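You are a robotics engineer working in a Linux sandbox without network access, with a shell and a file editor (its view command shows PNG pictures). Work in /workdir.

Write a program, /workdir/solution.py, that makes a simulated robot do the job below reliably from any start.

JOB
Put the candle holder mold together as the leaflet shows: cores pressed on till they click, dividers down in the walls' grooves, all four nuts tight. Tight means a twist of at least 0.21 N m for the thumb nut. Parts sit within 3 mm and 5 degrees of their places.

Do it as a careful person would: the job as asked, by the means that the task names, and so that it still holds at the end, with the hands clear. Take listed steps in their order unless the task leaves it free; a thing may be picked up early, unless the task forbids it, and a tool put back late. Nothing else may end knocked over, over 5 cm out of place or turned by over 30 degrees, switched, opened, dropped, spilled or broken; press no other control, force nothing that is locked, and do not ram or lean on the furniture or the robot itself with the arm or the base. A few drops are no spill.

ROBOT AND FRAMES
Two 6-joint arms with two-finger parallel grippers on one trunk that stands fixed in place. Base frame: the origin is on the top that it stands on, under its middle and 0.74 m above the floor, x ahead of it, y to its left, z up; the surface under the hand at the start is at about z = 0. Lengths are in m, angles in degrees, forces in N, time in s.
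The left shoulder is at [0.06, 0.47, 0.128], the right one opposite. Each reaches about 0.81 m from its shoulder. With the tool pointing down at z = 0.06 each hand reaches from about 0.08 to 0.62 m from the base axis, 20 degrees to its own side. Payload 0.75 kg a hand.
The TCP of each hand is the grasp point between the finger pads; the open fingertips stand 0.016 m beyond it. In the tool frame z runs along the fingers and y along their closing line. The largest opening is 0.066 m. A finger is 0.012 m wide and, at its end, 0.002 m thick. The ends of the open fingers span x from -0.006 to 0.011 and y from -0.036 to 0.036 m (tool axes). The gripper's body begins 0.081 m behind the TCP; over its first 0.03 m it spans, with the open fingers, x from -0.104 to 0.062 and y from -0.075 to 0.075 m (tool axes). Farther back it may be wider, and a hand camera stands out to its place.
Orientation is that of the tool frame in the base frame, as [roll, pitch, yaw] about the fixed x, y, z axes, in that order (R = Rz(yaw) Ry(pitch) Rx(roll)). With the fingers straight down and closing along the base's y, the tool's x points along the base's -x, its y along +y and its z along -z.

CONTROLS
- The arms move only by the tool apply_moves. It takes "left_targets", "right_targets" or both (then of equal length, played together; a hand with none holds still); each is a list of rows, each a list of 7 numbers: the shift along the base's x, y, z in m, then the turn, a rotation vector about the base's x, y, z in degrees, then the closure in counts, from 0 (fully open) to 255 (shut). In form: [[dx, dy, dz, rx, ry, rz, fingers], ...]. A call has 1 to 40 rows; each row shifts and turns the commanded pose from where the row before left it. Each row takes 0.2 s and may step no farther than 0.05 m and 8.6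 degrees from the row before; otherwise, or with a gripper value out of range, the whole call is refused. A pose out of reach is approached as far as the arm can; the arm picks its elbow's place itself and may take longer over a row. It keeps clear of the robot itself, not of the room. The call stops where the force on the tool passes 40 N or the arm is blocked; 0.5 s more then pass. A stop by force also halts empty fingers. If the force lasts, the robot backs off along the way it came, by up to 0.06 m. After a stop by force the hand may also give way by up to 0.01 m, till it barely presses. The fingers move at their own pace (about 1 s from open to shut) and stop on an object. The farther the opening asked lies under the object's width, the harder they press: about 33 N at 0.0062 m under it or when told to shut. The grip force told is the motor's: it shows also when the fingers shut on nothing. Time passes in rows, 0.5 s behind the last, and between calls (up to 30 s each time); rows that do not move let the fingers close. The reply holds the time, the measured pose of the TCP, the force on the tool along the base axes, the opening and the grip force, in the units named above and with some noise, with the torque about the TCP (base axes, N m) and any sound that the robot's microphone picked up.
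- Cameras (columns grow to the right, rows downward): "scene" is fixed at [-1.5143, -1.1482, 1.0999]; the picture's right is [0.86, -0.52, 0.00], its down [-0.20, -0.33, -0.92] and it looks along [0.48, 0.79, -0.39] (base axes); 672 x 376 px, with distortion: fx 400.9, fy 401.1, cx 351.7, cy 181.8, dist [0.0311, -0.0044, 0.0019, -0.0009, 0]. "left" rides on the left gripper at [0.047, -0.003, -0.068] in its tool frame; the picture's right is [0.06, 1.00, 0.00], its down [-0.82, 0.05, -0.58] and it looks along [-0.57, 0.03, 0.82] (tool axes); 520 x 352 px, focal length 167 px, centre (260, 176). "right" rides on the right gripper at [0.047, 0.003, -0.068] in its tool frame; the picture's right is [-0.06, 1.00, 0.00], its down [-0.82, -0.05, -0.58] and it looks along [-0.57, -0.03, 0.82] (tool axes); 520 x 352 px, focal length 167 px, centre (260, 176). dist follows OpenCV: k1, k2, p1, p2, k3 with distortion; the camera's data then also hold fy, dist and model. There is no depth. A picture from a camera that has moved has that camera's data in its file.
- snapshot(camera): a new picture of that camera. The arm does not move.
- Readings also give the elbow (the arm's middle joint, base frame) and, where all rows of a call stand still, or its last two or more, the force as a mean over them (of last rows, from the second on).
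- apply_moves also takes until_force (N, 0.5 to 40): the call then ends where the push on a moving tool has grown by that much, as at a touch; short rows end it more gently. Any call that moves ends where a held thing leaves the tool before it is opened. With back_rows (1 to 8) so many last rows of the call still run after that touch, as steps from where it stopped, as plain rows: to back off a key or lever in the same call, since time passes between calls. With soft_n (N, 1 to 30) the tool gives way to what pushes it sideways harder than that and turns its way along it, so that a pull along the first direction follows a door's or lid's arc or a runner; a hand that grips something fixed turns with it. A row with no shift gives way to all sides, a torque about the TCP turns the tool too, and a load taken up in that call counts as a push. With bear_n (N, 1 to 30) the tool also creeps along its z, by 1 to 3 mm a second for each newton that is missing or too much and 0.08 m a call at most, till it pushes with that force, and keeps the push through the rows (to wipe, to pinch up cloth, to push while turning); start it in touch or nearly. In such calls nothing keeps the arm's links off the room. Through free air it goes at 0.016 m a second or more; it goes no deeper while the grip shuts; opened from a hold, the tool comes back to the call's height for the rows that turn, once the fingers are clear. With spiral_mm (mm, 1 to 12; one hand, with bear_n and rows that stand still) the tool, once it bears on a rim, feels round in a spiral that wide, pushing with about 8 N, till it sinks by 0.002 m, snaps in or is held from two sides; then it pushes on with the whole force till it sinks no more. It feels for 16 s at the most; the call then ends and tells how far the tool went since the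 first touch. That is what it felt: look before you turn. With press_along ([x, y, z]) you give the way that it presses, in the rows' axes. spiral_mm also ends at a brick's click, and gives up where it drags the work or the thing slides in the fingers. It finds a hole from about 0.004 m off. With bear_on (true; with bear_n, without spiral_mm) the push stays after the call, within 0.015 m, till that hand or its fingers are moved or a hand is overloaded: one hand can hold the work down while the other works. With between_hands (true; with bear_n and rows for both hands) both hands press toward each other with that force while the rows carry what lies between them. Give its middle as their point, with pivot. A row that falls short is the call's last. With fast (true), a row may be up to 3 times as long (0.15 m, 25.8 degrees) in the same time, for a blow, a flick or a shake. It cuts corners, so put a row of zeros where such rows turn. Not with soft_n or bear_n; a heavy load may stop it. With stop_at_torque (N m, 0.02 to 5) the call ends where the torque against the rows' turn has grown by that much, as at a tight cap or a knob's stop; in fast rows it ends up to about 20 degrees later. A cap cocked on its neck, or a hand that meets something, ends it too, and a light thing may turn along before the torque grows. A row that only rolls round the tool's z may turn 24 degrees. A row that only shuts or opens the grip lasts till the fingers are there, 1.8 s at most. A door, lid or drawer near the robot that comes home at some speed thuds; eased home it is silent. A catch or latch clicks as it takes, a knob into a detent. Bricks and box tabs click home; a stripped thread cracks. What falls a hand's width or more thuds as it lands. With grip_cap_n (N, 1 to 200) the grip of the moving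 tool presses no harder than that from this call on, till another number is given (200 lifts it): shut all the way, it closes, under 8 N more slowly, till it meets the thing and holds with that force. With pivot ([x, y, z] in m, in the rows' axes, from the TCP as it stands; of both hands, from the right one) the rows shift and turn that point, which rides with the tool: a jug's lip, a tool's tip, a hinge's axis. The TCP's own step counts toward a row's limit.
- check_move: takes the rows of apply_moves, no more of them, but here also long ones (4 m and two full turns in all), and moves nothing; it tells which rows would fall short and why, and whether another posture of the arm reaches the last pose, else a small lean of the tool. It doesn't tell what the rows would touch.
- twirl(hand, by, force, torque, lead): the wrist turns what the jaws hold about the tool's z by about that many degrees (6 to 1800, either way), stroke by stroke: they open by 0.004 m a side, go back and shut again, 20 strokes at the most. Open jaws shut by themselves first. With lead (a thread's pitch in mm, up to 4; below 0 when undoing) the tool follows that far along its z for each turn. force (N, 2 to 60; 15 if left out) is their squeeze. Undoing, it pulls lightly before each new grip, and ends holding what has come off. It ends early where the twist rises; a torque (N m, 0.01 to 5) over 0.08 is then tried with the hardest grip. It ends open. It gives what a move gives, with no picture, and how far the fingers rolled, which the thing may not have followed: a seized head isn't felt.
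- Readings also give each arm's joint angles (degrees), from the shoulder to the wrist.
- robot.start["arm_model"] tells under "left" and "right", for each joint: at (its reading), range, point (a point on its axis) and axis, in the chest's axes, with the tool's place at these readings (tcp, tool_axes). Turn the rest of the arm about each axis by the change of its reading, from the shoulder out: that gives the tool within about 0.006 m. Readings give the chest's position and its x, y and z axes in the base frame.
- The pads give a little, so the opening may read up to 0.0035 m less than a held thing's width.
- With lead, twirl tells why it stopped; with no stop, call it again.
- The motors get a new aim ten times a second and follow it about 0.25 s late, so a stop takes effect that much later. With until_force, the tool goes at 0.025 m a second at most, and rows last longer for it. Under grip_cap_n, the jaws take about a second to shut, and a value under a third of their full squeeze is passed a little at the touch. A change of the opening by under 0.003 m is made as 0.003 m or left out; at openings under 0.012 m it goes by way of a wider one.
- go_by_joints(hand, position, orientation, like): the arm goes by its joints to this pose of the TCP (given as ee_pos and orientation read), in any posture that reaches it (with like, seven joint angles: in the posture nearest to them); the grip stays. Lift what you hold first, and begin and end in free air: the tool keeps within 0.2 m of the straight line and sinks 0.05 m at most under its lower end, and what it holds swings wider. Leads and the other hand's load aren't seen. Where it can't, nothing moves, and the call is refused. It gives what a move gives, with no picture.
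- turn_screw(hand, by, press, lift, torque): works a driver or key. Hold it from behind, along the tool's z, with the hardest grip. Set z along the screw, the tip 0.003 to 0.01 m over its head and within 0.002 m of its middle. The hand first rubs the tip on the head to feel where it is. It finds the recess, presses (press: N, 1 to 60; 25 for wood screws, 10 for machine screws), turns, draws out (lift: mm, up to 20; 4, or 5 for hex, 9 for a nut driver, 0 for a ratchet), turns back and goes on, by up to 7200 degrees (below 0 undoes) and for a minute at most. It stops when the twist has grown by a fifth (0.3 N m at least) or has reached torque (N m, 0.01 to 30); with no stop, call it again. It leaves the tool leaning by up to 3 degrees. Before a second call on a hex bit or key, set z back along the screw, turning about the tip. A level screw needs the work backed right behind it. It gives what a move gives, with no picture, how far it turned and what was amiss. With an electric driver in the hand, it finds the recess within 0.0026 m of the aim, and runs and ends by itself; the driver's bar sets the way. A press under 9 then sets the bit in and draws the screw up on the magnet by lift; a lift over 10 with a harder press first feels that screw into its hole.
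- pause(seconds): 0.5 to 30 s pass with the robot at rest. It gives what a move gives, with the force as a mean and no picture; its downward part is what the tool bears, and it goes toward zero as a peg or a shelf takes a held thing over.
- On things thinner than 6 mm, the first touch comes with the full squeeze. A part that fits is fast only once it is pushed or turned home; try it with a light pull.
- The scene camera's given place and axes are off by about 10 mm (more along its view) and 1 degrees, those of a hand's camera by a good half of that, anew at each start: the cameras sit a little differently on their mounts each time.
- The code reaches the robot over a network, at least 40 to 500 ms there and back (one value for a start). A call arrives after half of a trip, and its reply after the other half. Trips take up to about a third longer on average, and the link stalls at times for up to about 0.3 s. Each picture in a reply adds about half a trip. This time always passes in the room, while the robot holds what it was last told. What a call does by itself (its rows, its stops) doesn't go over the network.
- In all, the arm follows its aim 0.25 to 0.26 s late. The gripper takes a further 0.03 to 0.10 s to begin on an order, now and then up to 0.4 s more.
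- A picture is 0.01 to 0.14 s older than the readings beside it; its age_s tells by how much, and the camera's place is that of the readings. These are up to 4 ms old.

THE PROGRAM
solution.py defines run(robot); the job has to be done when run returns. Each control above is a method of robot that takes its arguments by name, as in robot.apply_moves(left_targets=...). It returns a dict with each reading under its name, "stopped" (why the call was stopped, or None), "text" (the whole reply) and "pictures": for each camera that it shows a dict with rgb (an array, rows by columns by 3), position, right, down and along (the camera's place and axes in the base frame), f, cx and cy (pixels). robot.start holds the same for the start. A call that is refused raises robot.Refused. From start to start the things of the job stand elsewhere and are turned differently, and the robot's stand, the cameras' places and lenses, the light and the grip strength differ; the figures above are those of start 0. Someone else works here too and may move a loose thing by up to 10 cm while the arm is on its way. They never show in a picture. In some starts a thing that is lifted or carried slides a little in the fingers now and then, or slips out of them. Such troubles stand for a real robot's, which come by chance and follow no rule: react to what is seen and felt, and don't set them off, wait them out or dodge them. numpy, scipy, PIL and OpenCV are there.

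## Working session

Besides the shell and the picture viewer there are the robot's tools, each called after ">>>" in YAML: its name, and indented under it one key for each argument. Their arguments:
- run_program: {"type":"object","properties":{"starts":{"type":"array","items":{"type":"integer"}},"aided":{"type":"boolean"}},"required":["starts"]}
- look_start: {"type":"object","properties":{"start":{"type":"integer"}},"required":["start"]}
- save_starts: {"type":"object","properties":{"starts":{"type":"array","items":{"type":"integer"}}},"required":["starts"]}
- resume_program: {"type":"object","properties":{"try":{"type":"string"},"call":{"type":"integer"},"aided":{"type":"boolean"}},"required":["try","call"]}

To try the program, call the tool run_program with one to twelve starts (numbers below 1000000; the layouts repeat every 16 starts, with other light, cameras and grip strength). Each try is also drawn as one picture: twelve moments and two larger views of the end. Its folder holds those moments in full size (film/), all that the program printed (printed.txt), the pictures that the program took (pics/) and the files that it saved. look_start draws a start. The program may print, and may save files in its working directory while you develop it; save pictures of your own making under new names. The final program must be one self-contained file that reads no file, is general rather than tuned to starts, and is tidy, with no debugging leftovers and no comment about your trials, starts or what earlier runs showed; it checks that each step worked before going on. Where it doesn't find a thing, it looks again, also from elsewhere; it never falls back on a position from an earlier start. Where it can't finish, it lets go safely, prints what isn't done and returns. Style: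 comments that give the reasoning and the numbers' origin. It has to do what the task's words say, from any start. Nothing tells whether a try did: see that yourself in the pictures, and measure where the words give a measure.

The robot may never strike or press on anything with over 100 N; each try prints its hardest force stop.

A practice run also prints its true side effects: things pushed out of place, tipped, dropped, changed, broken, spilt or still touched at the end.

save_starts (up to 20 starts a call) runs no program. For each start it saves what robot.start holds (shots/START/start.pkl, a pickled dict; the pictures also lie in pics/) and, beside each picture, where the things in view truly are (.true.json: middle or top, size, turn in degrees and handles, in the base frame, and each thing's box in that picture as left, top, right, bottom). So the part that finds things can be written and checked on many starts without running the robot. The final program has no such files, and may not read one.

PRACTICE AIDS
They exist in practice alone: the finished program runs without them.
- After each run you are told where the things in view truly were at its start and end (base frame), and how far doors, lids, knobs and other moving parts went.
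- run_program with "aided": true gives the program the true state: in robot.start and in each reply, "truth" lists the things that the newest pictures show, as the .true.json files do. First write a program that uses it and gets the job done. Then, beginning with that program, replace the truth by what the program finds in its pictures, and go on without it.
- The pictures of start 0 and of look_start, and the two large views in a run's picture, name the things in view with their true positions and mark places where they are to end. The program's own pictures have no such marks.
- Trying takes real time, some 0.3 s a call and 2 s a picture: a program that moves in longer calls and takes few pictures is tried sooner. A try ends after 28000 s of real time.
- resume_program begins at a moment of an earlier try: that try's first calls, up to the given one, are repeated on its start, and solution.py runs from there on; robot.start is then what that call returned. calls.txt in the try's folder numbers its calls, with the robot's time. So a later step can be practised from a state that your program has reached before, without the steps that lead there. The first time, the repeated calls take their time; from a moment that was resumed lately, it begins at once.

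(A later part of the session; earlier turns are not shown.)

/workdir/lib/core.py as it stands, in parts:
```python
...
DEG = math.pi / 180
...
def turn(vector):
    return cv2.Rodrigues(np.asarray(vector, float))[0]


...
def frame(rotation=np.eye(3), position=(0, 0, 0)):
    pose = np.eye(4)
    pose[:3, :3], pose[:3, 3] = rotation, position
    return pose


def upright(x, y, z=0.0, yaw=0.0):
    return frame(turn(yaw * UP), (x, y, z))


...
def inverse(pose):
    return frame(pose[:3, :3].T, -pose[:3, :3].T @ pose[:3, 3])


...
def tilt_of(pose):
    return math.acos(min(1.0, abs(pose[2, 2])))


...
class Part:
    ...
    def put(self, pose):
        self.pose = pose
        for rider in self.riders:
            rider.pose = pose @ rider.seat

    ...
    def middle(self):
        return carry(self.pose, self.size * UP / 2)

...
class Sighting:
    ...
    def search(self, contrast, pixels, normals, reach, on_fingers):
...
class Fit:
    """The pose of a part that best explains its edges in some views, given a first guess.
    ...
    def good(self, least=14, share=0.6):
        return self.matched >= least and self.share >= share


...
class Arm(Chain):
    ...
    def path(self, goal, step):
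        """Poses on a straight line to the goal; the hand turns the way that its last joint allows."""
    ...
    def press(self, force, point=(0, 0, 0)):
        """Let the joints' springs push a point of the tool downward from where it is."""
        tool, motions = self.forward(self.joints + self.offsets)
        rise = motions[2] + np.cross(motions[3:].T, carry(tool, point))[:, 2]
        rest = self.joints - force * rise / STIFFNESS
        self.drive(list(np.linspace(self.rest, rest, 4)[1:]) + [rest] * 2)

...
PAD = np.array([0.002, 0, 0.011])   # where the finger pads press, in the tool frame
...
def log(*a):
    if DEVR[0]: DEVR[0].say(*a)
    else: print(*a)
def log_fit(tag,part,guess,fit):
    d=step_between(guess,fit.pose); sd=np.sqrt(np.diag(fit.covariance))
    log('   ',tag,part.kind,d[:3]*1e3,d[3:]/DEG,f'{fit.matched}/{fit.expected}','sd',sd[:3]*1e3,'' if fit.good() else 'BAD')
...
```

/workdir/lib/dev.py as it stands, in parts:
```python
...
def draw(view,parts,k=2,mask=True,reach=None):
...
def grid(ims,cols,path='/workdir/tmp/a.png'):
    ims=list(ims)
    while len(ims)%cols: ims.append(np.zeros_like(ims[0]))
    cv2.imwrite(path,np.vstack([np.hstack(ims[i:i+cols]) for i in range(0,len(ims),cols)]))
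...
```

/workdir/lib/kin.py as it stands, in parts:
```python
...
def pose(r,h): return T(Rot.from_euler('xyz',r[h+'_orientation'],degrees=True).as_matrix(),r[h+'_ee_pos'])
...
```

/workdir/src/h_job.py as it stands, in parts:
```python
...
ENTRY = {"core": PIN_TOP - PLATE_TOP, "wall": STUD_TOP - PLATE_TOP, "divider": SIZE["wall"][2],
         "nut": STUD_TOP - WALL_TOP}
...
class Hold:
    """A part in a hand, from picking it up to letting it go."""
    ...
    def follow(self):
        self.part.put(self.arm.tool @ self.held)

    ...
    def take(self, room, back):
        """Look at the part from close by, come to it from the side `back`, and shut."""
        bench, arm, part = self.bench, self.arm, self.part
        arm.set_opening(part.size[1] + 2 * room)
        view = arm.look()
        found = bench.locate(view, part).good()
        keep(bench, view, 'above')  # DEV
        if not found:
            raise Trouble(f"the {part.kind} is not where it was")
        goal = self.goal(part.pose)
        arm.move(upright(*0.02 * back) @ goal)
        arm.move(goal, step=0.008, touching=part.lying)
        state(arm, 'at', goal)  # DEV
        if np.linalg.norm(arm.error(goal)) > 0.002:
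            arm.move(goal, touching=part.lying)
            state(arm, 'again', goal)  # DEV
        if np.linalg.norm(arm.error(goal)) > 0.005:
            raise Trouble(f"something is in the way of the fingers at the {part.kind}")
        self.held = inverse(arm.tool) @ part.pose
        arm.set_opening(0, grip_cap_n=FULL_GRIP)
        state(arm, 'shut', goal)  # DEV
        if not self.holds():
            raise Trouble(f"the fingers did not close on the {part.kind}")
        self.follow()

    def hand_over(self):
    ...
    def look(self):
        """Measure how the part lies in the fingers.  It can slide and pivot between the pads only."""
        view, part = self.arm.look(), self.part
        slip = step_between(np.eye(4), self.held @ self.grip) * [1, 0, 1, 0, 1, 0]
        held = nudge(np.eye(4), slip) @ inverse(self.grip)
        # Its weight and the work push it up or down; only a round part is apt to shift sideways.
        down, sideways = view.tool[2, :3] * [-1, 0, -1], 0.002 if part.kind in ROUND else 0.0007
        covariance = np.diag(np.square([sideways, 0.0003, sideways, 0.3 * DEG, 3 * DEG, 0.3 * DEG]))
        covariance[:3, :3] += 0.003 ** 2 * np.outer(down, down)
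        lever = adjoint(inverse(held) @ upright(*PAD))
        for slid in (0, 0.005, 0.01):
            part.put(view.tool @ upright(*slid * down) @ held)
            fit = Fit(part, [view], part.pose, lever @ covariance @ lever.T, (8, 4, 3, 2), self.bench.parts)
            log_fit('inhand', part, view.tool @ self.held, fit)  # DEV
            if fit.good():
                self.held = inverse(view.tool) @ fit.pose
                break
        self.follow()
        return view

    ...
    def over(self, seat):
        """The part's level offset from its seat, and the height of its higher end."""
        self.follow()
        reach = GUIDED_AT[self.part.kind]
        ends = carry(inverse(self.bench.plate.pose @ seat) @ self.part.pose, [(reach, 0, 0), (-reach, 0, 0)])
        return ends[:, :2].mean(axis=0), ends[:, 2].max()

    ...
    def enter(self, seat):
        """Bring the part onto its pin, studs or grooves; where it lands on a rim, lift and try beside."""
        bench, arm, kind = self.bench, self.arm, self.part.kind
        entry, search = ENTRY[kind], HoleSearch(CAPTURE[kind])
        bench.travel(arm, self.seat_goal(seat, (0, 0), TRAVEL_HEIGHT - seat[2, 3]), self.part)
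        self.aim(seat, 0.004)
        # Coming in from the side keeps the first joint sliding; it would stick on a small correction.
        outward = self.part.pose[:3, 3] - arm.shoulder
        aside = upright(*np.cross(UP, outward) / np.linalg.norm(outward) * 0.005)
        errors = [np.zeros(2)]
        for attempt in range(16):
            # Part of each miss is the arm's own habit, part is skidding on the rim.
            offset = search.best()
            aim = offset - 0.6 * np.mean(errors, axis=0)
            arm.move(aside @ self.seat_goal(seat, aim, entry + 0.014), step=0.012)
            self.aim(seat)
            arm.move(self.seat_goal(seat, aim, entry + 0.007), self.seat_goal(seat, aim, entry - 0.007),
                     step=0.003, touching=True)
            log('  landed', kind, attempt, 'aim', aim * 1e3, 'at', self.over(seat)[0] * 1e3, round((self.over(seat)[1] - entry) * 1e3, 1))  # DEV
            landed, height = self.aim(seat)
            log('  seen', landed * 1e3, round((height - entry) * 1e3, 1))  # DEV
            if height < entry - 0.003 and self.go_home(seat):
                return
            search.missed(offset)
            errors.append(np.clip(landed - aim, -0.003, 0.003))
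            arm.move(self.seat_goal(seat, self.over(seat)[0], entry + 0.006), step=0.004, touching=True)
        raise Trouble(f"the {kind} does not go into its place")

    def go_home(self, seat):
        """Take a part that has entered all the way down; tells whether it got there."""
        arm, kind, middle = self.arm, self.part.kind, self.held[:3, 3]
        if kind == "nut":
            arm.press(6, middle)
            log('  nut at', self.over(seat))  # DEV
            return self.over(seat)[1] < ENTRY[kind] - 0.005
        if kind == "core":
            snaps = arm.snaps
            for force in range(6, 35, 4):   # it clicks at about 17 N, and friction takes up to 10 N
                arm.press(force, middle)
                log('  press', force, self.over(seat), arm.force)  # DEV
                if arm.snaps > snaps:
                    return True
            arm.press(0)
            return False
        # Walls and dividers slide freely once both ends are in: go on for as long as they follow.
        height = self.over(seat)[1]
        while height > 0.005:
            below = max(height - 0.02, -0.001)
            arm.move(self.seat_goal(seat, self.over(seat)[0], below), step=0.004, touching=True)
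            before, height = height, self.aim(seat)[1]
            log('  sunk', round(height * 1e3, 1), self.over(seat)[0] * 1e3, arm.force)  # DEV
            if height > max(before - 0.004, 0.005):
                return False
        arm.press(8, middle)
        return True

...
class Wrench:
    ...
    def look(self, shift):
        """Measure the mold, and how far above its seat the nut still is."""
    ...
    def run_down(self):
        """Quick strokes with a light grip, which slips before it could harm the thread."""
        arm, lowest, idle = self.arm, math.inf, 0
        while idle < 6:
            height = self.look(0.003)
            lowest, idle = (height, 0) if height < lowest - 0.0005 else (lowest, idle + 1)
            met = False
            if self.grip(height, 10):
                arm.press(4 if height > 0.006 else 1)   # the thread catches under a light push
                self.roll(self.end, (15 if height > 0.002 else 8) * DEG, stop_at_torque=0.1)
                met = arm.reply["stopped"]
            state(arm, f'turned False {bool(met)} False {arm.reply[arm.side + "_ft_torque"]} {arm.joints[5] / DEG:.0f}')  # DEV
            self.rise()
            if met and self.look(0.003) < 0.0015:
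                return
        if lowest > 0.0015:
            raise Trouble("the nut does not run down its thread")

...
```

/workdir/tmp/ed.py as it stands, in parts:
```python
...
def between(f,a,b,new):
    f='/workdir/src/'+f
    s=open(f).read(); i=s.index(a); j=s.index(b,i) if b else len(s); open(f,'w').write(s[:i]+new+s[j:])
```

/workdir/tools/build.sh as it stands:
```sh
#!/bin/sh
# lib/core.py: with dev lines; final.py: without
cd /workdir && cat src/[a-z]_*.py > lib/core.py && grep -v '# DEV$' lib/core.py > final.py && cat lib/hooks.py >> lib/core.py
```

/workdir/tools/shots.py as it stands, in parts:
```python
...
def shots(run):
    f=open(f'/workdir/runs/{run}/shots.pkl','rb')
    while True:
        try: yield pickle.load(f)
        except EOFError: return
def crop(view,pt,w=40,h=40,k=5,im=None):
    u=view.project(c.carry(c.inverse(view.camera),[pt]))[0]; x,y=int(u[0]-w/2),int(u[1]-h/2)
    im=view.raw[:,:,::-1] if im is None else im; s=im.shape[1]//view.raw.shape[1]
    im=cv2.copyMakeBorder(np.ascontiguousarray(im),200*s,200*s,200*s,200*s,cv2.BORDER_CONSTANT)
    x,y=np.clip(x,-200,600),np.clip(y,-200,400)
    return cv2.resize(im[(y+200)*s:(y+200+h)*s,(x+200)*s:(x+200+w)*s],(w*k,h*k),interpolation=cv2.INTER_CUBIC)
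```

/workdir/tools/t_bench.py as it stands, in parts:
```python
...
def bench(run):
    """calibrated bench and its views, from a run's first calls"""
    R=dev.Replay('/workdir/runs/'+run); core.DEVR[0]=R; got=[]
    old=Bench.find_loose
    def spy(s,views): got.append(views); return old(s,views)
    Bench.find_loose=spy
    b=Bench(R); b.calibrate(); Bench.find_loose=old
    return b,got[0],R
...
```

```bash
cd /workdir && grep -h "torque grew" runs/020_start*/log.txt | sed -E 's/.*stopped in row ([0-9]+) \((left|right).*/\2\1/' | sort | tr '\n' ' '; echo; cat tools/shots.py; for s in 42 49; do sed -E 's/ +/ /g' runs/020_start$s/log.txt | grep -E "wrench|turned|gripped|twists|TROUBLE" | tail -24 | cut -c1-140; done
```

```text
left3 left3 left33 left33 left33 left33 left33 left34 left34 left34 left34 left34 left34 left34 left34 left35 left36 left36 left36 left36 left37 left38 left38 left40 left40 right3 right3 right3 right3 right3 right3 right32 right32 right32 right33 right34 right34 right34 right34 right35 right36 right38 right39 right39 right39 right39 right4 right8 right8 
import sys,pickle; sys.path.insert(0,'/workdir/lib')
import core as c, dev, numpy as np, cv2
def shots(run):
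    f=open(f'/workdir/runs/{run}/shots.pkl','rb')
    while True:
        try: yield pickle.load(f)
        except EOFError: return
def crop(view,pt,w=40,h=40,k=5,im=None):
    u=view.project(c.carry(c.inverse(view.camera),[pt]))[0]; x,y=int(u[0]-w/2),int(u[1]-h/2)
    im=view.raw[:,:,::-1] if im is None else im; s=im.shape[1]//view.raw.shape[1]
    im=cv2.copyMakeBorder(np.ascontiguousarray(im),200*s,200*s,200*s,200*s,cv2.BORDER_CONSTANT)
    x,y=np.clip(x,-200,600),np.clip(y,-200,400)
    return cv2.resize(im[(y+200)*s:(y+200+h)*s,(x+200)*s:(x+200+w)*s],(w*k,h*k),interpolation=cv2.INTER_CUBIC)
[590] gripped left tcp [249.56 189.12 78.63] err [-0.15 -0.08 -0.28] F [1.5 1.2 0.4] op 27.2 t 1224.3
[594] twists [0.0, 0.45, 0.37, 0.22, 0.29]
[633] wrench left 160.0 -160.0
[638] gripped left tcp [335.49 189.75 84.33] err [0.17 1.44 0.99] F [ 0.8 -0.3 0.9] op 28.5 t 1330.6
[640] turned False False False [0.0, 0.04, 0.06] -161 left tcp [335.96 190.75 82.94] F [ 0.9 -0.4 0.1] op 28.5 t 1337.1
[646] gripped left tcp [334.58 191.14 85.33] err [ 0.58 -0.18 -1.27] F [-2.6 0. -0.2] op 27.8 t 1348.1
[648] turned False False False [-0.06, 0.02, 0.07] -161 left tcp [334.77 191.05 84.04] F [-0.1 0.8 -0.6] op 27.5 t 1355.9
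[654] gripped left tcp [335.19 190.26 82.36] err [0.03 0.77 0.57] F [-0.4 0.2 0.1] op 28.2 t 1366.8
[656] turned False False False [-0.09, -0.03, 0.09] -161 left tcp [335.77 190.76 80.97] F [-0.2 -1.3 -0.4] op 28.2 t 1373.9
[662] gripped left tcp [334.66 191.26 80.06] err [ 0.6 -0.09 0.39] F [-0.2 -0.9 0.1] op 28.5 t 1385.1
[664] turned False False False [0.04, 0.0, 0.03] -161 left tcp [333.65 191.56 79.36] F [-0.7 -1.2 -0.3] op 28.5 t 1392.2
[670] gripped left tcp [334.27 189.86 79.55] err [ 0.24 1.64 -0.33] F [ 2. -2. 0.2] op 27.5 t 1403.3
[672] turned False False False [0.01, 0.05, 0.06] -161 left tcp [333.44 191.56 78.46] F [-0.3 -0.9 -0.5] op 27.5 t 1412.2
[678] gripped left tcp [332.06 191.56 78.17] err [0.19 0.64 0.13] F [ 0.7 -0.7 3.2] op 28.5 t 1423.3
[680] turned False False False [-0.08, -0.09, 0.03] -161 left tcp [331.25 192.06 77.07] F [ 0.7 -0.7 -0.6] op 28.5 t 1438.6
[686] gripped left tcp [330.44 193.06 77.67] err [ 1.28 -0.6 0.57] F [ 0.5 -1.2 -0.2] op 28.2 t 1449.9
[688] TROUBLE the left arm stopped: stopped in row 40 (left hand): the held thing left the tool; the commanded pose is now the measured one
[717] wrench left 160.0 -160.0
[722] gripped left tcp [320.06 195.94 78.86] err [-0.19 1.05 -0.71] F [-0.4 0.6 0.8] op 28.5 t 1534.1
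[724] turned False True False [0.02, 0.05, -0.06] 143 left tcp [319.96 195.44 78.96] F [-0.3 1.3 0.8] op 27.8 t 1537.0
[733] gripped left tcp [317.89 200.33 77.36] err [ 1.11 -0.67 0.96] F [-1.8 -0.1 0.2] op 27.8 t 1548.8
[737] twists [0.0, 0.28, 0.23, 0.35, 0.5]
[743] gripped left tcp [318.91 197.93 77.16] err [0.13 1.71 1.1 ] F [ 0.3 -1.7 1. ] op 27.2 t 1560.7
[747] twists [0.0, 0.44, 0.33, 0.17, 0.53]
[563] TROUBLE the nut is not where it was
[608] wrench left 160.0 -160.0
[614] gripped left tcp [317.96 57.16 83.99] err [ 0.53 1.17 -0.53] F [ 0.4 -0.7 -0.3] op 28.1 t 1254.9
[616] turned False False False [-0.01, -0.02, 0.05] -161 left tcp [318.95 57.85 81.71] F [-0.1 -0.9 0.4] op 27.7 t 1263.9
[622] gripped left tcp [318.17 56.97 83.1 ] err [ 0.57 1.26 -1.12] F [-0.2 0.8 0.9] op 28.1 t 1274.5
[624] turned False False False [-0.01, -0.04, 0.01] -161 left tcp [318.85 57.86 82. ] F [ 0.4 -0.4 0.9] op 28.1 t 1282.8
[630] gripped left tcp [318.14 57.75 82.06] err [ 0.77 0.39 -1.2 ] F [-0.2 0.1 0.1] op 28.1 t 1293.6
[632] turned False False False [0.01, 0.0, 0.07] -161 left tcp [317.71 58.71 81.19] F [-0.9 1.3 -0.3] op 28.1 t 1301.8
[638] gripped left tcp [317.86 57.58 79.83] err [0.84 0.85 0.07] F [-0.3 -0.6 -0.3] op 27.7 t 1313.1
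[640] turned False False False [0.06, -0.02, 0.07] -161 left tcp [318.56 58.2 78.51] F [ 0.1 -0.4 -0.1] op 27.7 t 1323.2
[646] gripped left tcp [317.89 57.18 79.5 ] err [ 0.83 1.03 -0.47] F [ 0.6 -2.3 0.1] op 28.5 t 1334.2
[648] turned False False False [-0.14, -0.02, 0.04] -161 left tcp [317.45 58.44 78.54] F [-0.9 0.3 -0.2] op 28.5 t 1341.9
[654] gripped left tcp [316.46 58.36 78.25] err [ 0.79 0.51 -0.05] F [ 0.9 -2.4 -0.1] op 27.7 t 1353.2
[656] turned False False False [0.1, -0.06, 0.06] -161 left tcp [315.86 58.85 77.35] F [ 0.3 -1.1 -0.1] op 27.7 t 1365.2
[662] gripped left tcp [315.98 58.14 78.04] err [0.51 0.92 0.27] F [ 0.9 -2.4 0.2] op 28.1 t 1376.4
[664] turned False True False [-0.07, 0.02, -0.01] -151 left tcp [318.5 57.27 78.74] F [0.6 0.4 0.4] op 14.4 t 1392.7
[668] TROUBLE the mold is not where it was
[695] wrench left 160.0 -160.0
[700] gripped left tcp [305.04 63.97 78.46] err [ 0.87 0.46 -0.21] F [-1.4 2. 0.8] op 27.7 t 1464.7
[702] turned False True False [-0.01, 0.02, -0.09] 148 left tcp [304.99 62.39 78.6 ] F [0.2 0. 0.8] op 27.7 t 1467.5
[709] gripped left tcp [304.79 67.16 76.73] err [0.29 0.1 1.39] F [ 0.7 -0.7 -0.2] op 27.7 t 1475.2
[713] twists [0.0, 0.25, 0.31, 0.48, 0.47]
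[719] gripped left tcp [304.54 68.3 78.58] err [ 1. -1.28 -0.32] F [-0.9 0.9 -0.1] op 27.4 t 1487.4
[723] twists [0.0, 0.46, 0.32, 0.29, 0.54]
```

```bash
cd /workdir && cat > tmp/a.py <<'EOF'
import sys; sys.path.insert(0,'/workdir/tools')
from shots import *
ims=[]
for n,tag,v,parts,part,truth in shots('020_start38'):
    if tag=='aim' and n in (59,61,63,66,68,71,73,76):
        im=dev.draw(v,[part],4,mask=False,reach=2)
        ims.append(crop(v,part.middle(),110,90,3,im))
        held=c.inverse(v.tool)@part.pose
        print(n,'est tilt',round(c.tilt_of(part.pose)/c.DEG,1),'tool tilt',round(c.tilt_of(v.tool)/c.DEG,1),held[:3,3]*1e3, [t['tilt'] for t in truth if 'core' in t['name']])
    if n>80: break
dev.grid(ims,4)
EOF
python3 tmp/a.py; sed -E 's/ +/ /g' runs/020_start38/log.txt | awk -F'[][]' '$2>=59 && $2<=76' | grep inhand | cut -c1-140
```

```text
59 est tilt 0.5 tool tilt 0.2 [ 3.82 -0.1  19.86] [0, 0, 0]
61 est tilt 0.3 tool tilt 0.1 [ 4.08 -0.13 19.65] [0, 0, 0]
63 est tilt 9.9 tool tilt 1.5 [ 4.94 -0.38 20.54] [13, 0, 0]
66 est tilt 5.2 tool tilt 7.7 [ 3.34 -0.39 21.74] [22, 0, 0]
68 est tilt 2.2 tool tilt 11.7 [ 3.3  -0.39 21.84] [26, 0, 0]
71 est tilt 0.1 tool tilt 13.5 [ 3.63 -0.14 21.95] [28, 0, 0]
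73 est tilt 1.2 tool tilt 12.5 [ 3.34 -0.19 22.09] [27, 0, 0]
76 est tilt 0.7 tool tilt 13.5 [ 3.4  -0.18 21.98] [28, 0, 0]
[59] inhand core [-1.32 0.18 0.2 ] [-0.16 0.55 -0.09] 30/40 sd [0.24 0.09 0.46] 
[61] inhand core [0.01 0.05 0.07] [ 0.13 -0.18 -0. ] 39/40 sd [0.24 0.08 0.46] 
[63] inhand core [-1.02 0.14 -1.01] [-0.01 2.11 -0. ] 23/40 sd [0.31 0.11 0.49] BAD
[63] inhand core [-0.92 -0.36 -1. ] [ 0.08 -8.8 0.01] 26/38 sd [0.42 0.11 0.65] 
[66] inhand core [ 1.23 0.07 -1.2 ] [-0.04 -4.49 0.02] 25/36 sd [0.23 0.11 0.54] 
[68] inhand core [ 0.27 0.01 -0.34] [-0. -0.95 -0. ] 25/35 sd [0.46 0.12 0.65] 
[71] inhand core [-0.07 -0.06 0.15] [-0.01 0.3 0. ] 26/35 sd [0.44 0.11 0.64] 
[73] inhand core [ 0.04 0.02 -0.07] [ 0. -0.24 -0. ] 26/35 sd [0.46 0.12 0.65] 
[76] inhand core [ 0.12 0.04 -0.11] [-0.01 -0.42 -0. ] 26/35 sd [0.45 0.11 0.64] 
```

View /workdir/tmp/a.png

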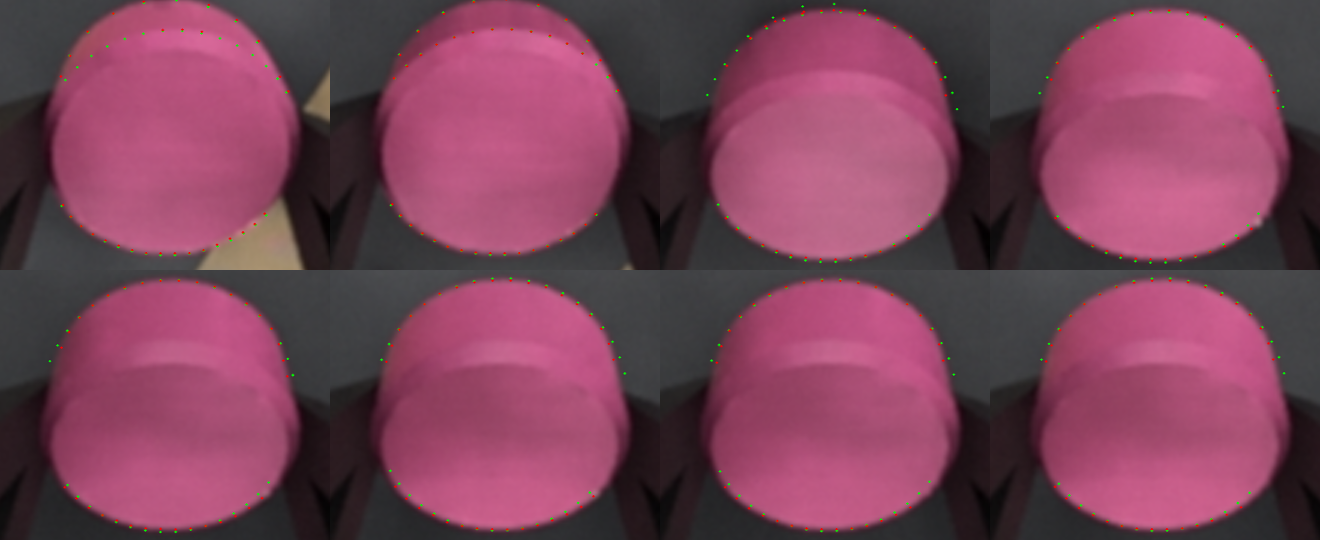

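```bash
cd /workdir && cat > tmp/b.py <<'EOF'
import sys,glob,os; sys.path.insert(0,'/workdir/tools')
from shots import *
from collections import Counter
N=Counter()
for run in sorted(glob.glob('/workdir/runs/020_*')):
    run=os.path.basename(run); out=[]
    for n,tag,v,parts,part,truth in shots(run):
        if tag!='aim': continue
        T=[t for t in truth if dev.KIND.get(t['name'])==part.kind]
        if not T: continue
        t=min(T,key=lambda t:np.linalg.norm(t['centre']-part.middle())); e=c.tilt_of(part.pose)/c.DEG; N[part.kind]+=1
        if abs(e-t['tilt'])>4.5 or t['tilt']>6: out.append(f"{n}{part.kind[0]}:{e:.0f}/{t['tilt']}")
    print(run,' '.join(out[:26]))
print(N)
EOF
python3 tmp/b.py; for s in 0; do sed -E 's/ +/ /g' runs/020_start$s/log.txt | grep -E "landed div|seen|sunk|plan div" | awk -F'[][]' '$2>=190 && $2<=290' | cut -c1-90 | paste - - | head -24; done
```

```text
020_start0 226d:2/12 229d:3/11 231d:1/8 234d:1/8 236d:1/6 239d:0/6 241d:0/6 244d:1/6 246d:1/8 249d:0/7 251d:2/10 254d:2/8 256d:1/7 259d:1/7 261d:1/8 264d:1/7 266d:1/7 268d:1/6
020_start34 
020_start35 
020_start38 63c:10/13 66c:5/22 68c:2/26 71c:0/28 73c:1/27 76c:1/28 78c:2/27 81c:0/29 83c:1/27 86c:0/28 88c:1/28 91c:0/29 93c:1/28 96c:0/29 98c:2/27 101c:0/29 103c:2/23 106c:1/25 108c:2/24 111c:1/26 113c:2/26 116c:1/28 118c:2/28 121c:0/30 123c:2/29 126c:1/31
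020_start42 
020_start43 203d:1/6
020_start44 
020_start49 
020_start53 194d:4/8 536n:0/5
020_start55 
020_start56 
020_start57 60c:8/0 62c:2/7 99c:6/0 101c:1/6
Counter({'divider': 293, 'nut': 226, 'core': 159, 'wall': 151})
[193] plan divider right direct 2.7 from [ 270.89 -257.29] to [103.5 0. ] lean -10	[204] landed divider 0 aim [0. 0.] at [-0.25 1.41] -8.1
[205] seen [-0.92 0.18] -7.3	[207] sunk 14.2 [-1.38 0.13] [ 1.7 0.4 -0.8]
[209] sunk 7.1 [-2.31 -0.19] [-0.9 0. 6.2]	[211] sunk 7.3 [-1.93 -0.76] [-0.7 -5.3 3. ]
[215] landed divider 1 aim [ 0.28 -0.06] at [ 0.13 -0.31] -5.2	[216] seen [-1.33 -0.31] -2.6
[220] landed divider 2 aim [0.51 0.01] at [1.34 0.16] 0.4	[221] seen [1.46 0.37] 0.2
[225] landed divider 3 aim [ 0.24 -0.04] at [-1.47 -0.54] -2.9	[226] seen [-0.95 -0.57] 0.4
[230] landed divider 4 aim [ 0.08 -0.22] at [-0.34 -0.25] 0.6	[231] seen [ 0.66 -0.1 ] -0.2
[235] landed divider 5 aim [0.72 0.51] at [ 1.86 -0.94] 0.6	[236] seen [ 1.97 -0.69] 0.5
[240] landed divider 6 aim [-0.67 0.36] at [ 0.69 -1.89] -0.6	[241] seen [ 1.02 -2.31] -0.9
[245] landed divider 7 aim [ 0.44 -0.2 ] at [ 0.28 -2.48] -1.4	[246] seen [ 1.36 -2.74] -0.9
[250] landed divider 8 aim [-0.11 1.19] at [0.93 1.48] -2.8	[251] seen [2.08 1.46] -1.6
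[255] landed divider 9 aim [-0.48 -0.37] at [ 1.2 -3.12] -1.1	[256] seen [ 1.47 -3.35] -1.1
[260] landed divider 10 aim [0.68 0.5 ] at [ 1.32 -1.81] -3.1	[261] seen [ 1.88 -1.57] -2.8
[265] landed divider 11 aim [-1.35 0.57] at [-0.12 0.63] -8.3	[266] seen [0.27 0.34] -7.9
[268] sunk 11.7 [0.38 0.16] [ 1.6 -0.2 -1. ]	[270] sunk 4.0 [-0.01 -1.02] [0.2 0.3 1.6]
[275] plan divider right direct 3.2 from [ 342.85 -257.38] to [-34.5 0. ] lean 0	[287] landed divider 0 aim [0. 0.] at [-0.41 -0.16] -6.7
[288] seen [-2.04 -0.5 ] -4.6	[290] sunk 16.9 [-0.74 -1.06] [-0.2 0.2 -0.4]
```

```bash
cd /workdir && for s in 44 53 57; do echo == $s; sed -E 's/ +/ /g' runs/020_start$s/log.txt | grep -E "landed nut|seen|plan nut|nut at" | grep -B16 -A2 "landed nut 7" | cut -c1-75 | sed -n 2,19p| paste - - ; done
```

```text
== 44
[651] seen [-1.11 0. ] -1.4	[655] landed nut 1 aim [ 0.33 -0. ] at [-2.26 2.02] -0.0
[656] seen [-2.51 2.21] 0.0	[660] landed nut 2 aim [ 0.79 -0.44] at [-0.06 0.3 ] -2.5
[661] seen [-0.56 0.18] -2.3	[665] landed nut 3 aim [ 0.8 -0.43] at [ 0.97 -0.04] -3.1
[666] seen [ 0.85 -0.02] -3.1	[667] nut at (array([ 0., -0.]), np.float64(0.01563745618906296))
[671] landed nut 4 aim [ 0.13 -1.14] at [ 0.94 -1.21] -4.8	[672] seen [ 0.9 -0.93] -4.4
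[673] nut at (array([ 0., -0.]), np.float64(0.014129802194163245))	[677] landed nut 5 aim [1.45 0.91] at [0.25 1.54] 0.3
[678] seen [-0.1 1.91] 0.5	[682] landed nut 6 aim [-1.23 0.37] at [-2.98 4.03] -0.1
[683] seen [-3.33 3.95] -0.1	[687] landed nut 7 aim [ 1.86 -2.06] at [ 1.19 -1.06] -4.7
[688] seen [ 1.1 -1.05] -4.6	[689] nut at (array([ 0., -0.]), np.float64(0.011891044524265523))
== 53
[656] plan nut right direct 4.8 from [ 443.02 -141.69] to [124. -42.5] lean	[667] landed nut 0 aim [0. 0.] at [-0.11 0.58] -0.1
[668] seen [-0.88 0.8 ] -0.1	[672] landed nut 1 aim [ 0.26 -0.24] at [1.47 0.33] -0.9
[673] seen [1.43 0.37] -1.6	[677] landed nut 2 aim [-0.06 -0.28] at [0.05 0.87] 1.6
[678] seen [-0.06 0.96] 1.2	[682] landed nut 3 aim [-0.04 -0.4 ] at [ 0.22 -0.02] -2.4
[683] seen [ 0.02 -0.04] -2.8	[687] landed nut 4 aim [-0.54 -1.11] at [0.25 0.34] -1.2
[688] seen [-0.06 0.33] -1.3	[692] landed nut 5 aim [0.92 0.8 ] at [-0.2 2.99] 1.0
[693] seen [0.02 3.13] 0.3	[697] landed nut 6 aim [-1.74 0.17] at [-0.84 0.23] -2.5
[698] seen [-0.81 0.46] -3.0	[702] landed nut 7 aim [ 1.19 -2.03] at [ 1.21 -0.78] -3.2
[703] seen [ 1.6 -0.59] -3.5	[704] nut at (array([ 0., -0.]), np.float64(0.012492672616651476))
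== 57
[398] seen [ 0.1 -0.12] -3.4	[399] nut at (array([-0., 0.]), np.float64(0.013805888653871029))
[403] landed nut 2 aim [-0.26 0. ] at [-0.6 0.53] -4.3	[404] seen [-1.07 0.43] -3.7
[405] nut at (array([-0., 0.]), np.float64(0.01398231737647445))	[409] landed nut 3 aim [-0.08 -0.06] at [-0.19 0.25] -3.6
[410] seen [0.07 0.51] -2.9	[414] landed nut 4 aim [-0.58 -0.87] at [ 0.38 -2.51] -0.3
[415] seen [-0.42 -2.55] -0.1	[419] landed nut 5 aim [0.92 1.32] at [ 0.53 -0.43] -3.2
[420] seen [ 0.8 -0.51] -3.2	[421] nut at (array([0., 0.]), np.float64(0.014546565195435145))
[425] landed nut 6 aim [-1.81 0.97] at [-1.07 0.79] -3.6	[426] seen [-1.19 0.65] -3.3
[427] nut at (array([-0., 0.]), np.float64(0.01434069679877887))	[431] landed nut 7 aim [ 1.15 -1.29] at [ 2.1 -3.63] -0.7
[432] seen [ 1.23 -3.9 ] -0.1	[436] landed nut 8 aim [0.66 2.11] at [0.5 0.06] -3.8
```

```bash
cd /workdir && cat > tmp/a.py <<'EOF'
import sys; sys.path.insert(0,'/workdir/tools')
from shots import *
ims=[]
for n,tag,v,parts,part,truth in shots('020_start0'):
    if tag=='aim' and n in (205,211,216,226,229,234):
        im=dev.draw(v,[part],3,mask=False,reach=2)
        ims.append(crop(v,part.middle(),140,180,3,im)[:, :])
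        held=c.inverse(v.tool)@part.pose
        t=min([t for t in truth if 'divider' in t['name']],key=lambda t:np.linalg.norm(t['centre']-part.middle()))
        print(n,'est tilt',round(c.tilt_of(part.pose)/c.DEG,1),'tool tilt',round(c.tilt_of(v.tool)/c.DEG,1),held[:3,3]*1e3, t['tilt'],t['centre'],t['size'],v.opening)
    if n>240: break
dev.grid(ims,3)
for n,tag,v,parts,part,truth in shots('020_start57'):
    if tag=='aim' and 385<n<440:
        t=min([t for t in truth if 'nut' in t['name']],key=lambda t:np.linalg.norm(t['centre']-part.middle()))
        print(n,'est tilt',round(c.tilt_of(part.pose)/c.DEG,1),'tool tilt',round(c.tilt_of(v.tool)/c.DEG,1),'z',round(part.middle()[2]*1e3,1), t['tilt'],t['centre'],v.opening)
EOF
python3 tmp/a.py; sed -E 's/ +/ /g' runs/020_start0/log.txt | awk -F'[][]' '$2>=205 && $2<=236' | grep inhand | cut -c1-140
```

```text
205 est tilt 0.9 tool tilt 7.2 [-0.5  -0.2  37.12] 3 [0.176, 0.084, 0.066] [0.071, 0.006, 0.04] 0.0048
211 est tilt 0.9 tool tilt 5.1 [ 1.2  -0.27 36.34] 5 [0.176, 0.085, 0.04] [0.071, 0.006, 0.04] 0.0048
216 est tilt 1.9 tool tilt 7.8 [ 0.29  0.26 36.37] 2 [0.175, 0.085, 0.069] [0.071, 0.006, 0.04] 0.0048
226 est tilt 1.5 tool tilt 4.2 [ 1.29  0.05 33.26] 12 [0.174, 0.085, 0.07] [0.071, 0.006, 0.04] 0.0048
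229 est tilt 2.8 tool tilt 5.6 [-0.4  -0.4  34.61] 11 [0.169, 0.086, 0.079] [0.071, 0.006, 0.04] 0.0048
234 est tilt 1.4 tool tilt 9.5 [-2.29 -0.48 35.74] 8 [0.168, 0.084, 0.084] [0.071, 0.006, 0.04] 0.0048
388 est tilt 0.4 tool tilt 0.5 z 106.5 1 [0.373, -0.123, 0.107] 0.0274
390 est tilt 0.4 tool tilt 0.5 z 96.8 0 [0.369, -0.118, 0.097] 0.0274
392 est tilt 0.9 tool tilt 0.9 z 78.6 0 [0.373, -0.121, 0.079] 0.0274
396 est tilt 0.4 tool tilt 0.4 z 95.7 0 [0.369, -0.118, 0.096] 0.0274
398 est tilt 0.7 tool tilt 0.7 z 78.3 0 [0.373, -0.122, 0.078] 0.0274
402 est tilt 1.3 tool tilt 0.8 z 94.2 1 [0.368, -0.118, 0.095] 0.0274
404 est tilt 0.4 tool tilt 0.6 z 78.1 1 [0.373, -0.123, 0.078] 0.0274
408 est tilt 0.3 tool tilt 0.4 z 95.1 0 [0.372, -0.121, 0.096] 0.0274
410 est tilt 0.5 tool tilt 0.4 z 78.7 0 [0.372, -0.122, 0.079] 0.0274
413 est tilt 1.2 tool tilt 0.5 z 93.1 0 [0.368, -0.117, 0.094] 0.0274
415 est tilt 0.6 tool tilt 0.3 z 81.7 1 [0.375, -0.122, 0.082] 0.0274
418 est tilt 0.4 tool tilt 0.6 z 95.5 1 [0.367, -0.119, 0.096] 0.0274
420 est tilt 1.0 tool tilt 1.1 z 78.3 1 [0.373, -0.121, 0.079] 0.0274
424 est tilt 0.7 tool tilt 0.8 z 95.3 1 [0.369, -0.124, 0.096] 0.0274
426 est tilt 0.7 tool tilt 0.6 z 78.4 1 [0.372, -0.123, 0.079] 0.0274
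430 est tilt 0.8 tool tilt 0.3 z 97.4 0 [0.369, -0.116, 0.098] 0.0274
432 est tilt 0.2 tool tilt 0.3 z 81.5 0 [0.376, -0.12, 0.082] 0.0274
435 est tilt 1.1 tool tilt 1.0 z 95.5 1 [0.368, -0.118, 0.096] 0.0274
437 est tilt 0.5 tool tilt 0.3 z 78.1 0 [0.372, -0.122, 0.078] 0.0274
[205] inhand divider [-0.8 -0.08 0.74] [-0.05 1.13 0.02] 39/43 sd [0.33 0.21 0.37] 
[207] inhand divider [-0.63 -0. 0.55] [0.02 0.83 0.04] 37/43 sd [0.46 0.21 0.48] 
[209] inhand divider [-0.34 -0.01 0.19] [ 0.05 0.81 -0.15] 34/39 sd [0.87 0.21 0.87] 
[211] inhand divider [-0.32 -0.01 0.26] [-0. 0.47 -0.08] 34/39 sd [0.86 0.21 0.86] 
[214] inhand divider [ 2.34 0.09 -2.02] [-0.06 -3.28 0.18] 38/45 sd [0.22 0.21 0.29] 
[216] inhand divider [-1.45 0.08 1.52] [0.19 1.75 0.1 ] 44/46 sd [0.2 0.16 0.28] 
[219] inhand divider [ 0.39 -0.09 -0.34] [-0.15 -0.29 -0.05] 34/37 sd [0.96 0.21 0.94] 
[221] inhand divider [ 0.13 -0.09 -0.05] [ 0.03 -0.23 -0.1 ] 35/38 sd [0.96 0.21 0.94] 
[224] inhand divider [-1.81 -0.02 1.69] [-0.02 2.46 0.08] 37/51 sd [0.22 0.19 0.29] 
[226] inhand divider [0.32 0.12 2.45] [ 0.19 -1.78 0.13] 42/46 sd [0.18 0.16 0.25] 
[229] inhand divider [ 1.99 -0.09 -1.69] [-0.18 -2.69 -0.07] 36/38 sd [0.9 0.2 0.86] 
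[231] inhand divider [ 0.98 -0. -0.84] [-0.01 -1.31 0.28] 37/38 sd [0.93 0.21 0.88] 
[234] inhand divider [ 0.73 -0. -0.66] [-0.01 -1.26 -0.23] 36/38 sd [0.94 0.21 0.86] 
[236] inhand divider [ 0.14 0.02 -0.09] [-0.01 -0.15 0.08] 37/38 sd [0.95 0.21 0.87] 
```

View /workdir/tmp/a.png

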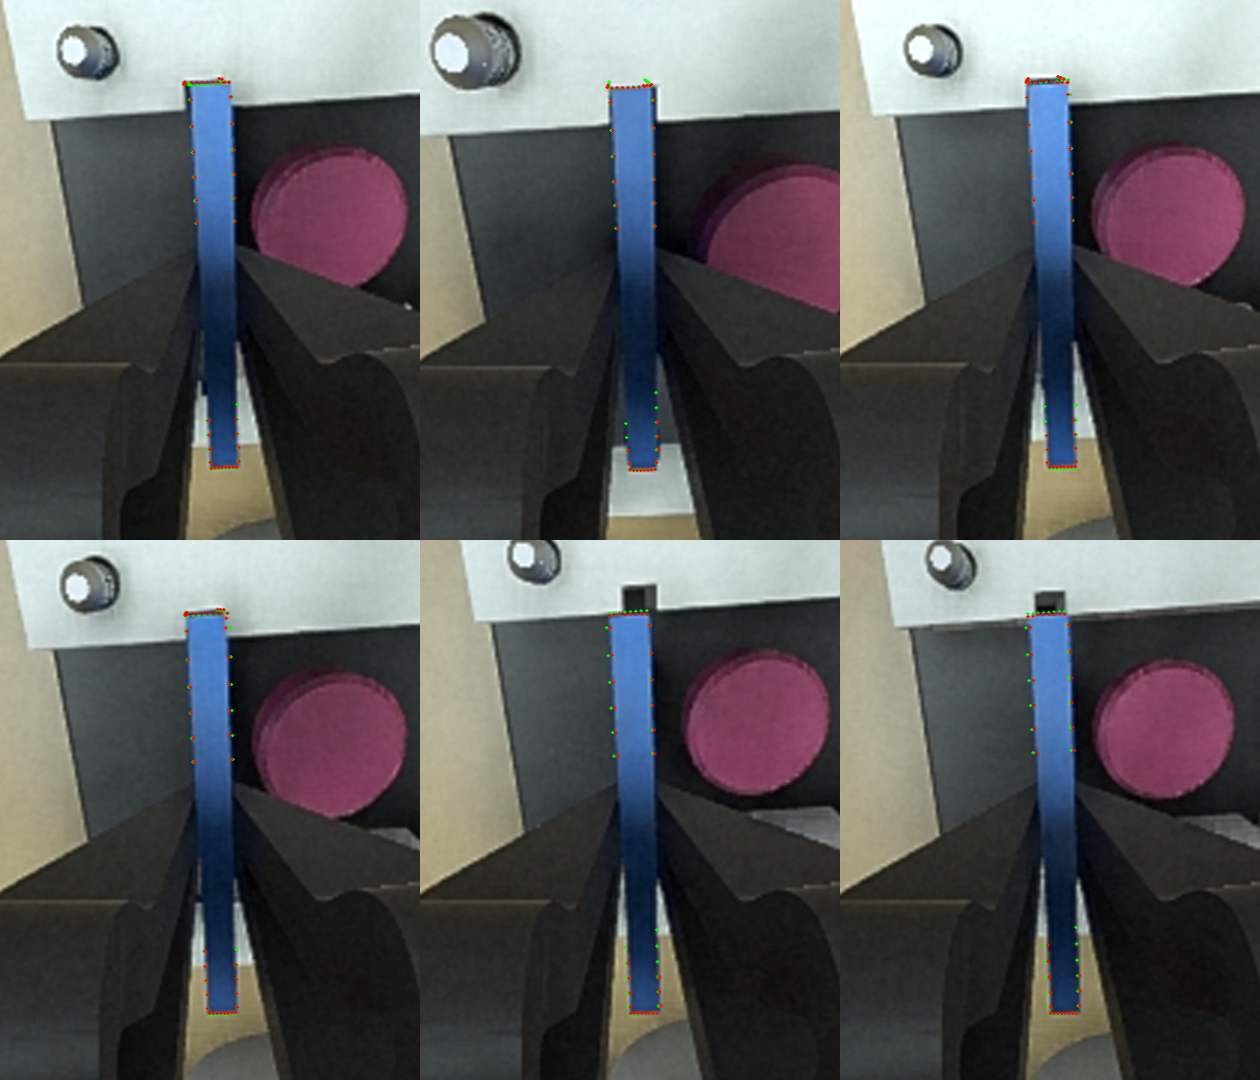

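```bash
cd /workdir && cat > tmp/b.py <<'EOF'
import re,glob,numpy as np
from collections import defaultdict
D=defaultdict(list)
for f in glob.glob('/workdir/runs/020_*/log.txt')+glob.glob('/workdir/runs/017_*/log.txt'):
    for l in open(f):
        m=re.search(r'check (\w+) \[(.*?)\] \[(.*?)\] (\d+)/(\d+)',l)
        if m: D[m[1]].append([*map(float,m[2].split()),*map(float,m[3].split()),int(m[4]),int(m[4])/max(1,int(m[5]))])
np.set_printoptions(precision=2,suppress=True,linewidth=200)
for k,v in D.items():
    v=np.array(v); print(k,len(v)); print(' mean',v.mean(0)); print(' sd  ',v.std(0)); print(' min ',v.min(0)); print(' max ',v.max(0))
EOF
python3 tmp/b.py; grep -h "nut at" runs/020_*/log.txt | sed -E 's/.*float64\(0\.0([0-9]{3}).*/\1/' | sort | tr '\n' ' '
```

```text
core 72
 mean [ 0.24  0.03  0.22  0.06 -1.01  0.02 53.97  0.99]
 sd   [0.24 0.15 0.61 0.38 0.84 0.25 2.66 0.02]
 min  [-0.65 -0.44 -1.57 -1.16 -2.58 -0.68 48.    0.93]
 max  [ 0.92  0.37  1.67  0.79  2.81  0.79 58.    1.  ]
wall 47
 mean [  0.1    0.36  -0.26   0.46   0.02  -0.04 108.36   1.  ]
 sd   [0.48 0.38 0.44 0.31 0.13 0.1  6.09 0.01]
 min  [-0.83 -0.69 -1.25 -0.52 -0.24 -0.25 97.    0.96]
 max  [  0.81   1.16   0.7    1.11   0.33   0.14 129.     1.  ]
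divider 92
 mean [-1.11 -0.06  1.67  0.03  1.38  0.03 56.04  0.98]
 sd   [0.86 0.6  0.75 0.35 0.74 0.27 2.15 0.03]
 min  [-2.53 -1.62 -0.55 -0.8  -0.31 -0.6  48.    0.87]
 max  [ 0.9   1.17  3.24  0.99  3.34  0.94 58.    1.  ]
nut 86
 mean [-0.04  0.01  3.37  0.19 -1.3   0.04 47.17  0.89]
 sd   [0.45 0.52 4.04 0.58 0.92 0.25 2.99 0.08]
 min  [-0.85 -1.13 -1.61 -1.35 -3.38 -0.9  41.    0.75]
 max  [ 1.32  0.92  9.21  1.71  1.18  0.84 53.    1.  ]
070 075 075 075 083 085 087 089 093 093 093 096 098 100 104 104 105 105 105 107 108 109 109 111 111 112 113 113 114 115 117 117 118 119 119 120 121 123 123 124 124 124 124 125 125 133 133 134 135 135 138 139 139 141 141 143 143 145 145 146 147 148 156 
```

```bash
cd /workdir && cp -r src tmp/src_ctx5 && cat > tmp/e.py <<'EOF'
import sys; sys.path.insert(0,'/workdir/tmp'); from ed import *
f='src/h_job.py'
between(f,'        for slid in (0, 0.005, 0.01):','        self.follow()\n        return view','''        # A tilted part's outline also fits the opposite tilt; only its creases tell the two apart.
        best = 0
        for slid, pivot in ((0, 0), (0, 15), (0, -15), (0.005, 0), (0.01, 0), (0, 30), (0, -30)):
            moved = frame(turn([0, pivot * DEG, 0]), PAD + slid * down) @ upright(*-PAD)
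            part.put(view.tool @ moved @ held)
            fit = Fit(part, [view], part.pose, lever @ covariance @ lever.T, (8, 4, 3, 2), self.bench.parts)
            log_fit('inhand', part, view.tool @ self.held, fit)  # DEV
            if fit.good() and fit.matched * fit.share > 1.15 * best:
                best, self.held = fit.matched * fit.share, inverse(view.tool) @ fit.pose
                if fit.share > 0.8:
                    break
''')
between(f,'''        if kind == "nut":
            arm.press(6, middle)''','        if kind == "core":','''        if kind == "nut":
            for force in (6, 10, 14):   # the stud's cone has to push the arm aside against its friction
                arm.press(force, middle)
                log('  nut at', force, self.over(seat))  # DEV
                if self.over(seat)[1] < ENTRY[kind] - 0.005:
                    return True
            return False
''')
sub(f,'''            if height > max(before - 0.004, 0.005):
                return False
        arm.press(8, middle)
        return True''','''            if height > before - 0.004:
                break
        if height > 0.012:
            return False
        arm.press(8 if height < 0.005 else 14, middle)   # this squares it if only one end is down
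        return True''')
sub(f,'''            if height < entry - 0.003 and self.go_home(seat):''','''            if height < entry - (0.002 if kind == "nut" else 0.003) and self.go_home(seat):''')
sub(f,'''(15 if height > 0.002 else 8) * DEG''','''(15 if height > 0.0025 else 5) * DEG''')
EOF
python3 tmp/e.py && sh tools/build.sh && cat > tmp/b.py <<'EOF'
import sys,glob,os,copy; sys.path.insert(0,'/workdir/tools')
from shots import *
c.log=lambda *a:None; c.log_fit=lambda *a:None
class B: pass
for run in sorted(glob.glob('/workdir/runs/020_*')):
    run=os.path.basename(run); out=[]; held=None; D=[]
    for n,tag,v,parts,part,truth in shots(run):
        if tag=='above': held=None
        if tag!='aim': continue
        old=part.pose.copy()
        if held is None:
            held=c.inverse(v.tool)@part.pose; lean=np.arcsin(c.inverse(held)[0,2])
            grip=c.inverse(held)
        arm=B(); arm.look=lambda:v; arm.tool=v.tool; b=B(); b.parts=parts
        h=c.Hold(b,arm,part,grip); h.held=held; h.look(); held=h.held
        T=[t for t in truth if dev.KIND.get(t['name'])==part.kind]
        if not T: continue
        t=min(T,key=lambda t:np.linalg.norm(t['centre']-part.middle())); e=c.tilt_of(part.pose)/c.DEG
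        if abs(e-t['tilt'])>4.5 or t['tilt']>6: out.append(f"{n}{part.kind[0]}:{e:.0f}/{t['tilt']}")
    print(run,' '.join(out[:26]))
EOF
python3 tmp/b.py
```

```text
core 72
 mean [ 0.24  0.03  0.22  0.06 -1.01  0.02 53.97  0.99]
 sd   [0.24 0.15 0.61 0.38 0.84 0.25 2.66 0.02]
 min  [-0.65 -0.44 -1.57 -1.16 -2.58 -0.68 48.    0.93]
 max  [ 0.92  0.37  1.67  0.79  2.81  0.79 58.    1.  ]
wall 47
 mean [  0.1    0.36  -0.26   0.46   0.02  -0.04 108.36   1.  ]
 sd   [0.48 0.38 0.44 0.31 0.13 0.1  6.09 0.01]
 min  [-0.83 -0.69 -1.25 -0.52 -0.24 -0.25 97.    0.96]
 max  [  0.81   1.16   0.7    1.11   0.33   0.14 129.     1.  ]
divider 92
 mean [-1.11 -0.06  1.67  0.03  1.38  0.03 56.04  0.98]
 sd   [0.86 0.6  0.75 0.35 0.74 0.27 2.15 0.03]
 min  [-2.53 -1.62 -0.55 -0.8  -0.31 -0.6  48.    0.87]
 max  [ 0.9   1.17  3.24  0.99  3.34  0.94 58.    1.  ]
nut 86
 mean [-0.04  0.01  3.37  0.19 -1.3   0.04 47.17  0.89]
 sd   [0.45 0.52 4.04 0.58 0.92 0.25 2.99 0.08]
 min  [-0.85 -1.13 -1.61 -1.35 -3.38 -0.9  41.    0.75]
 max  [ 1.32  0.92  9.21  1.71  1.18  0.84 53.    1.  ]Traceback (most recent call last):
  File "/workdir/tmp/e.py", line 3, in <module>
    between(f,'        for slid in (0, 0.005, 0.01):','        self.follow()\n        return view','''        # A tilted part's outline also fits the opposite tilt; only its creases tell the two apart.
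    ~~~~~~~^^^^^^^^^^^^^^^^^^^^^^^^^^^^^^^^^^^^^^^^^^^^^^^^^^^^^^^^^^^^^^^^^^^^^^^^^^^^^^^^^^^^^^^^^^^^^^^^^^^^^^^^^^^^^^^^^^^^^^^^^^^^^^^^^^^^^^^^^^^^^^^^^^^^^^^^^^^^^^^^^^^^^^^^^^^^^^^^^^^^^^^^^^^^^^
            best = 0
            ^^^^^^^^
    ...<8 lines>...
                        break
                        ^^^^^
    ''')
    ^^^^
  File "/workdir/tmp/ed.py", line 6, in between
    s=open(f).read(); i=s.index(a); j=s.index(b,i) if b else len(s); open(f,'w').write(s[:i]+new+s[j:])
      ~~~~^^^
FileNotFoundError: [Errno 2] No such file or directory: '/workdir/src/src/h_job.py'
```

```bash
cd /workdir && sed -i "s#f='src/h_job.py'#f='h_job.py'#" tmp/e.py && python3 tmp/e.py && sh tools/build.sh && cat > tmp/b.py <<'EOF'
import sys,glob,os,copy; sys.path.insert(0,'/workdir/tools')
from shots import *
c.log=lambda *a:None; c.log_fit=lambda *a:None
class B: pass
for run in sorted(glob.glob('/workdir/runs/020_*')):
    run=os.path.basename(run); out=[]; held=None; D=[]
    for n,tag,v,parts,part,truth in shots(run):
        if tag=='above': held=None
        if tag!='aim': continue
        old=part.pose.copy()
        if held is None:
            held=c.inverse(v.tool)@part.pose; lean=np.arcsin(c.inverse(held)[0,2])
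            grip=c.inverse(held)
        arm=B(); arm.look=lambda:v; arm.tool=v.tool; b=B(); b.parts=parts
        h=c.Hold(b,arm,part,grip); h.held=held; h.look(); held=h.held
        T=[t for t in truth if dev.KIND.get(t['name'])==part.kind]
        if not T: continue
        t=min(T,key=lambda t:np.linalg.norm(t['centre']-part.middle())); e=c.tilt_of(part.pose)/c.DEG
        if abs(e-t['tilt'])>4.5 or t['tilt']>6: out.append(f"{n}{part.kind[0]}:{e:.0f}/{t['tilt']}")
    print(run,' '.join(out[:26]))
EOF
python3 tmp/b.py
```

```text
020_start0 58c:15/0 60c:13/1 62c:14/0 78c:7/0 80c:8/1 82c:8/0 214d:1/6 226d:9/12 229d:7/11 231d:3/8 234d:3/8 236d:1/6 239d:0/6 241d:0/6 244d:1/6 246d:1/8 249d:0/7 251d:2/10 254d:1/8 256d:1/7 259d:1/7 261d:1/8 264d:1/7 266d:0/7 268d:1/6 270d:10/5
020_start34 58c:7/0
020_start35 59c:17/0 61c:17/1 63c:15/0
020_start38 63c:13/13 66c:22/22 68c:25/26 71c:27/28 73c:26/27 76c:2/28 78c:0/27 81c:14/29 83c:16/27 86c:26/28 88c:27/28 91c:25/29 93c:26/28 96c:26/29 98c:26/27 101c:25/29 103c:1/23 106c:3/25 108c:2/24 111c:4/26 113c:4/26 116c:35/28 118c:35/28 121c:37/30 123c:37/29 126c:38/31
020_start42 
020_start43 100c:7/0 203d:1/6
020_start44 
020_start49 105c:13/0 107c:14/1
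020_start53 194d:4/8 536n:0/5 664n:6/0
020_start55 
020_start56 
020_start57 60c:8/0 62c:7/7 101c:0/6
```

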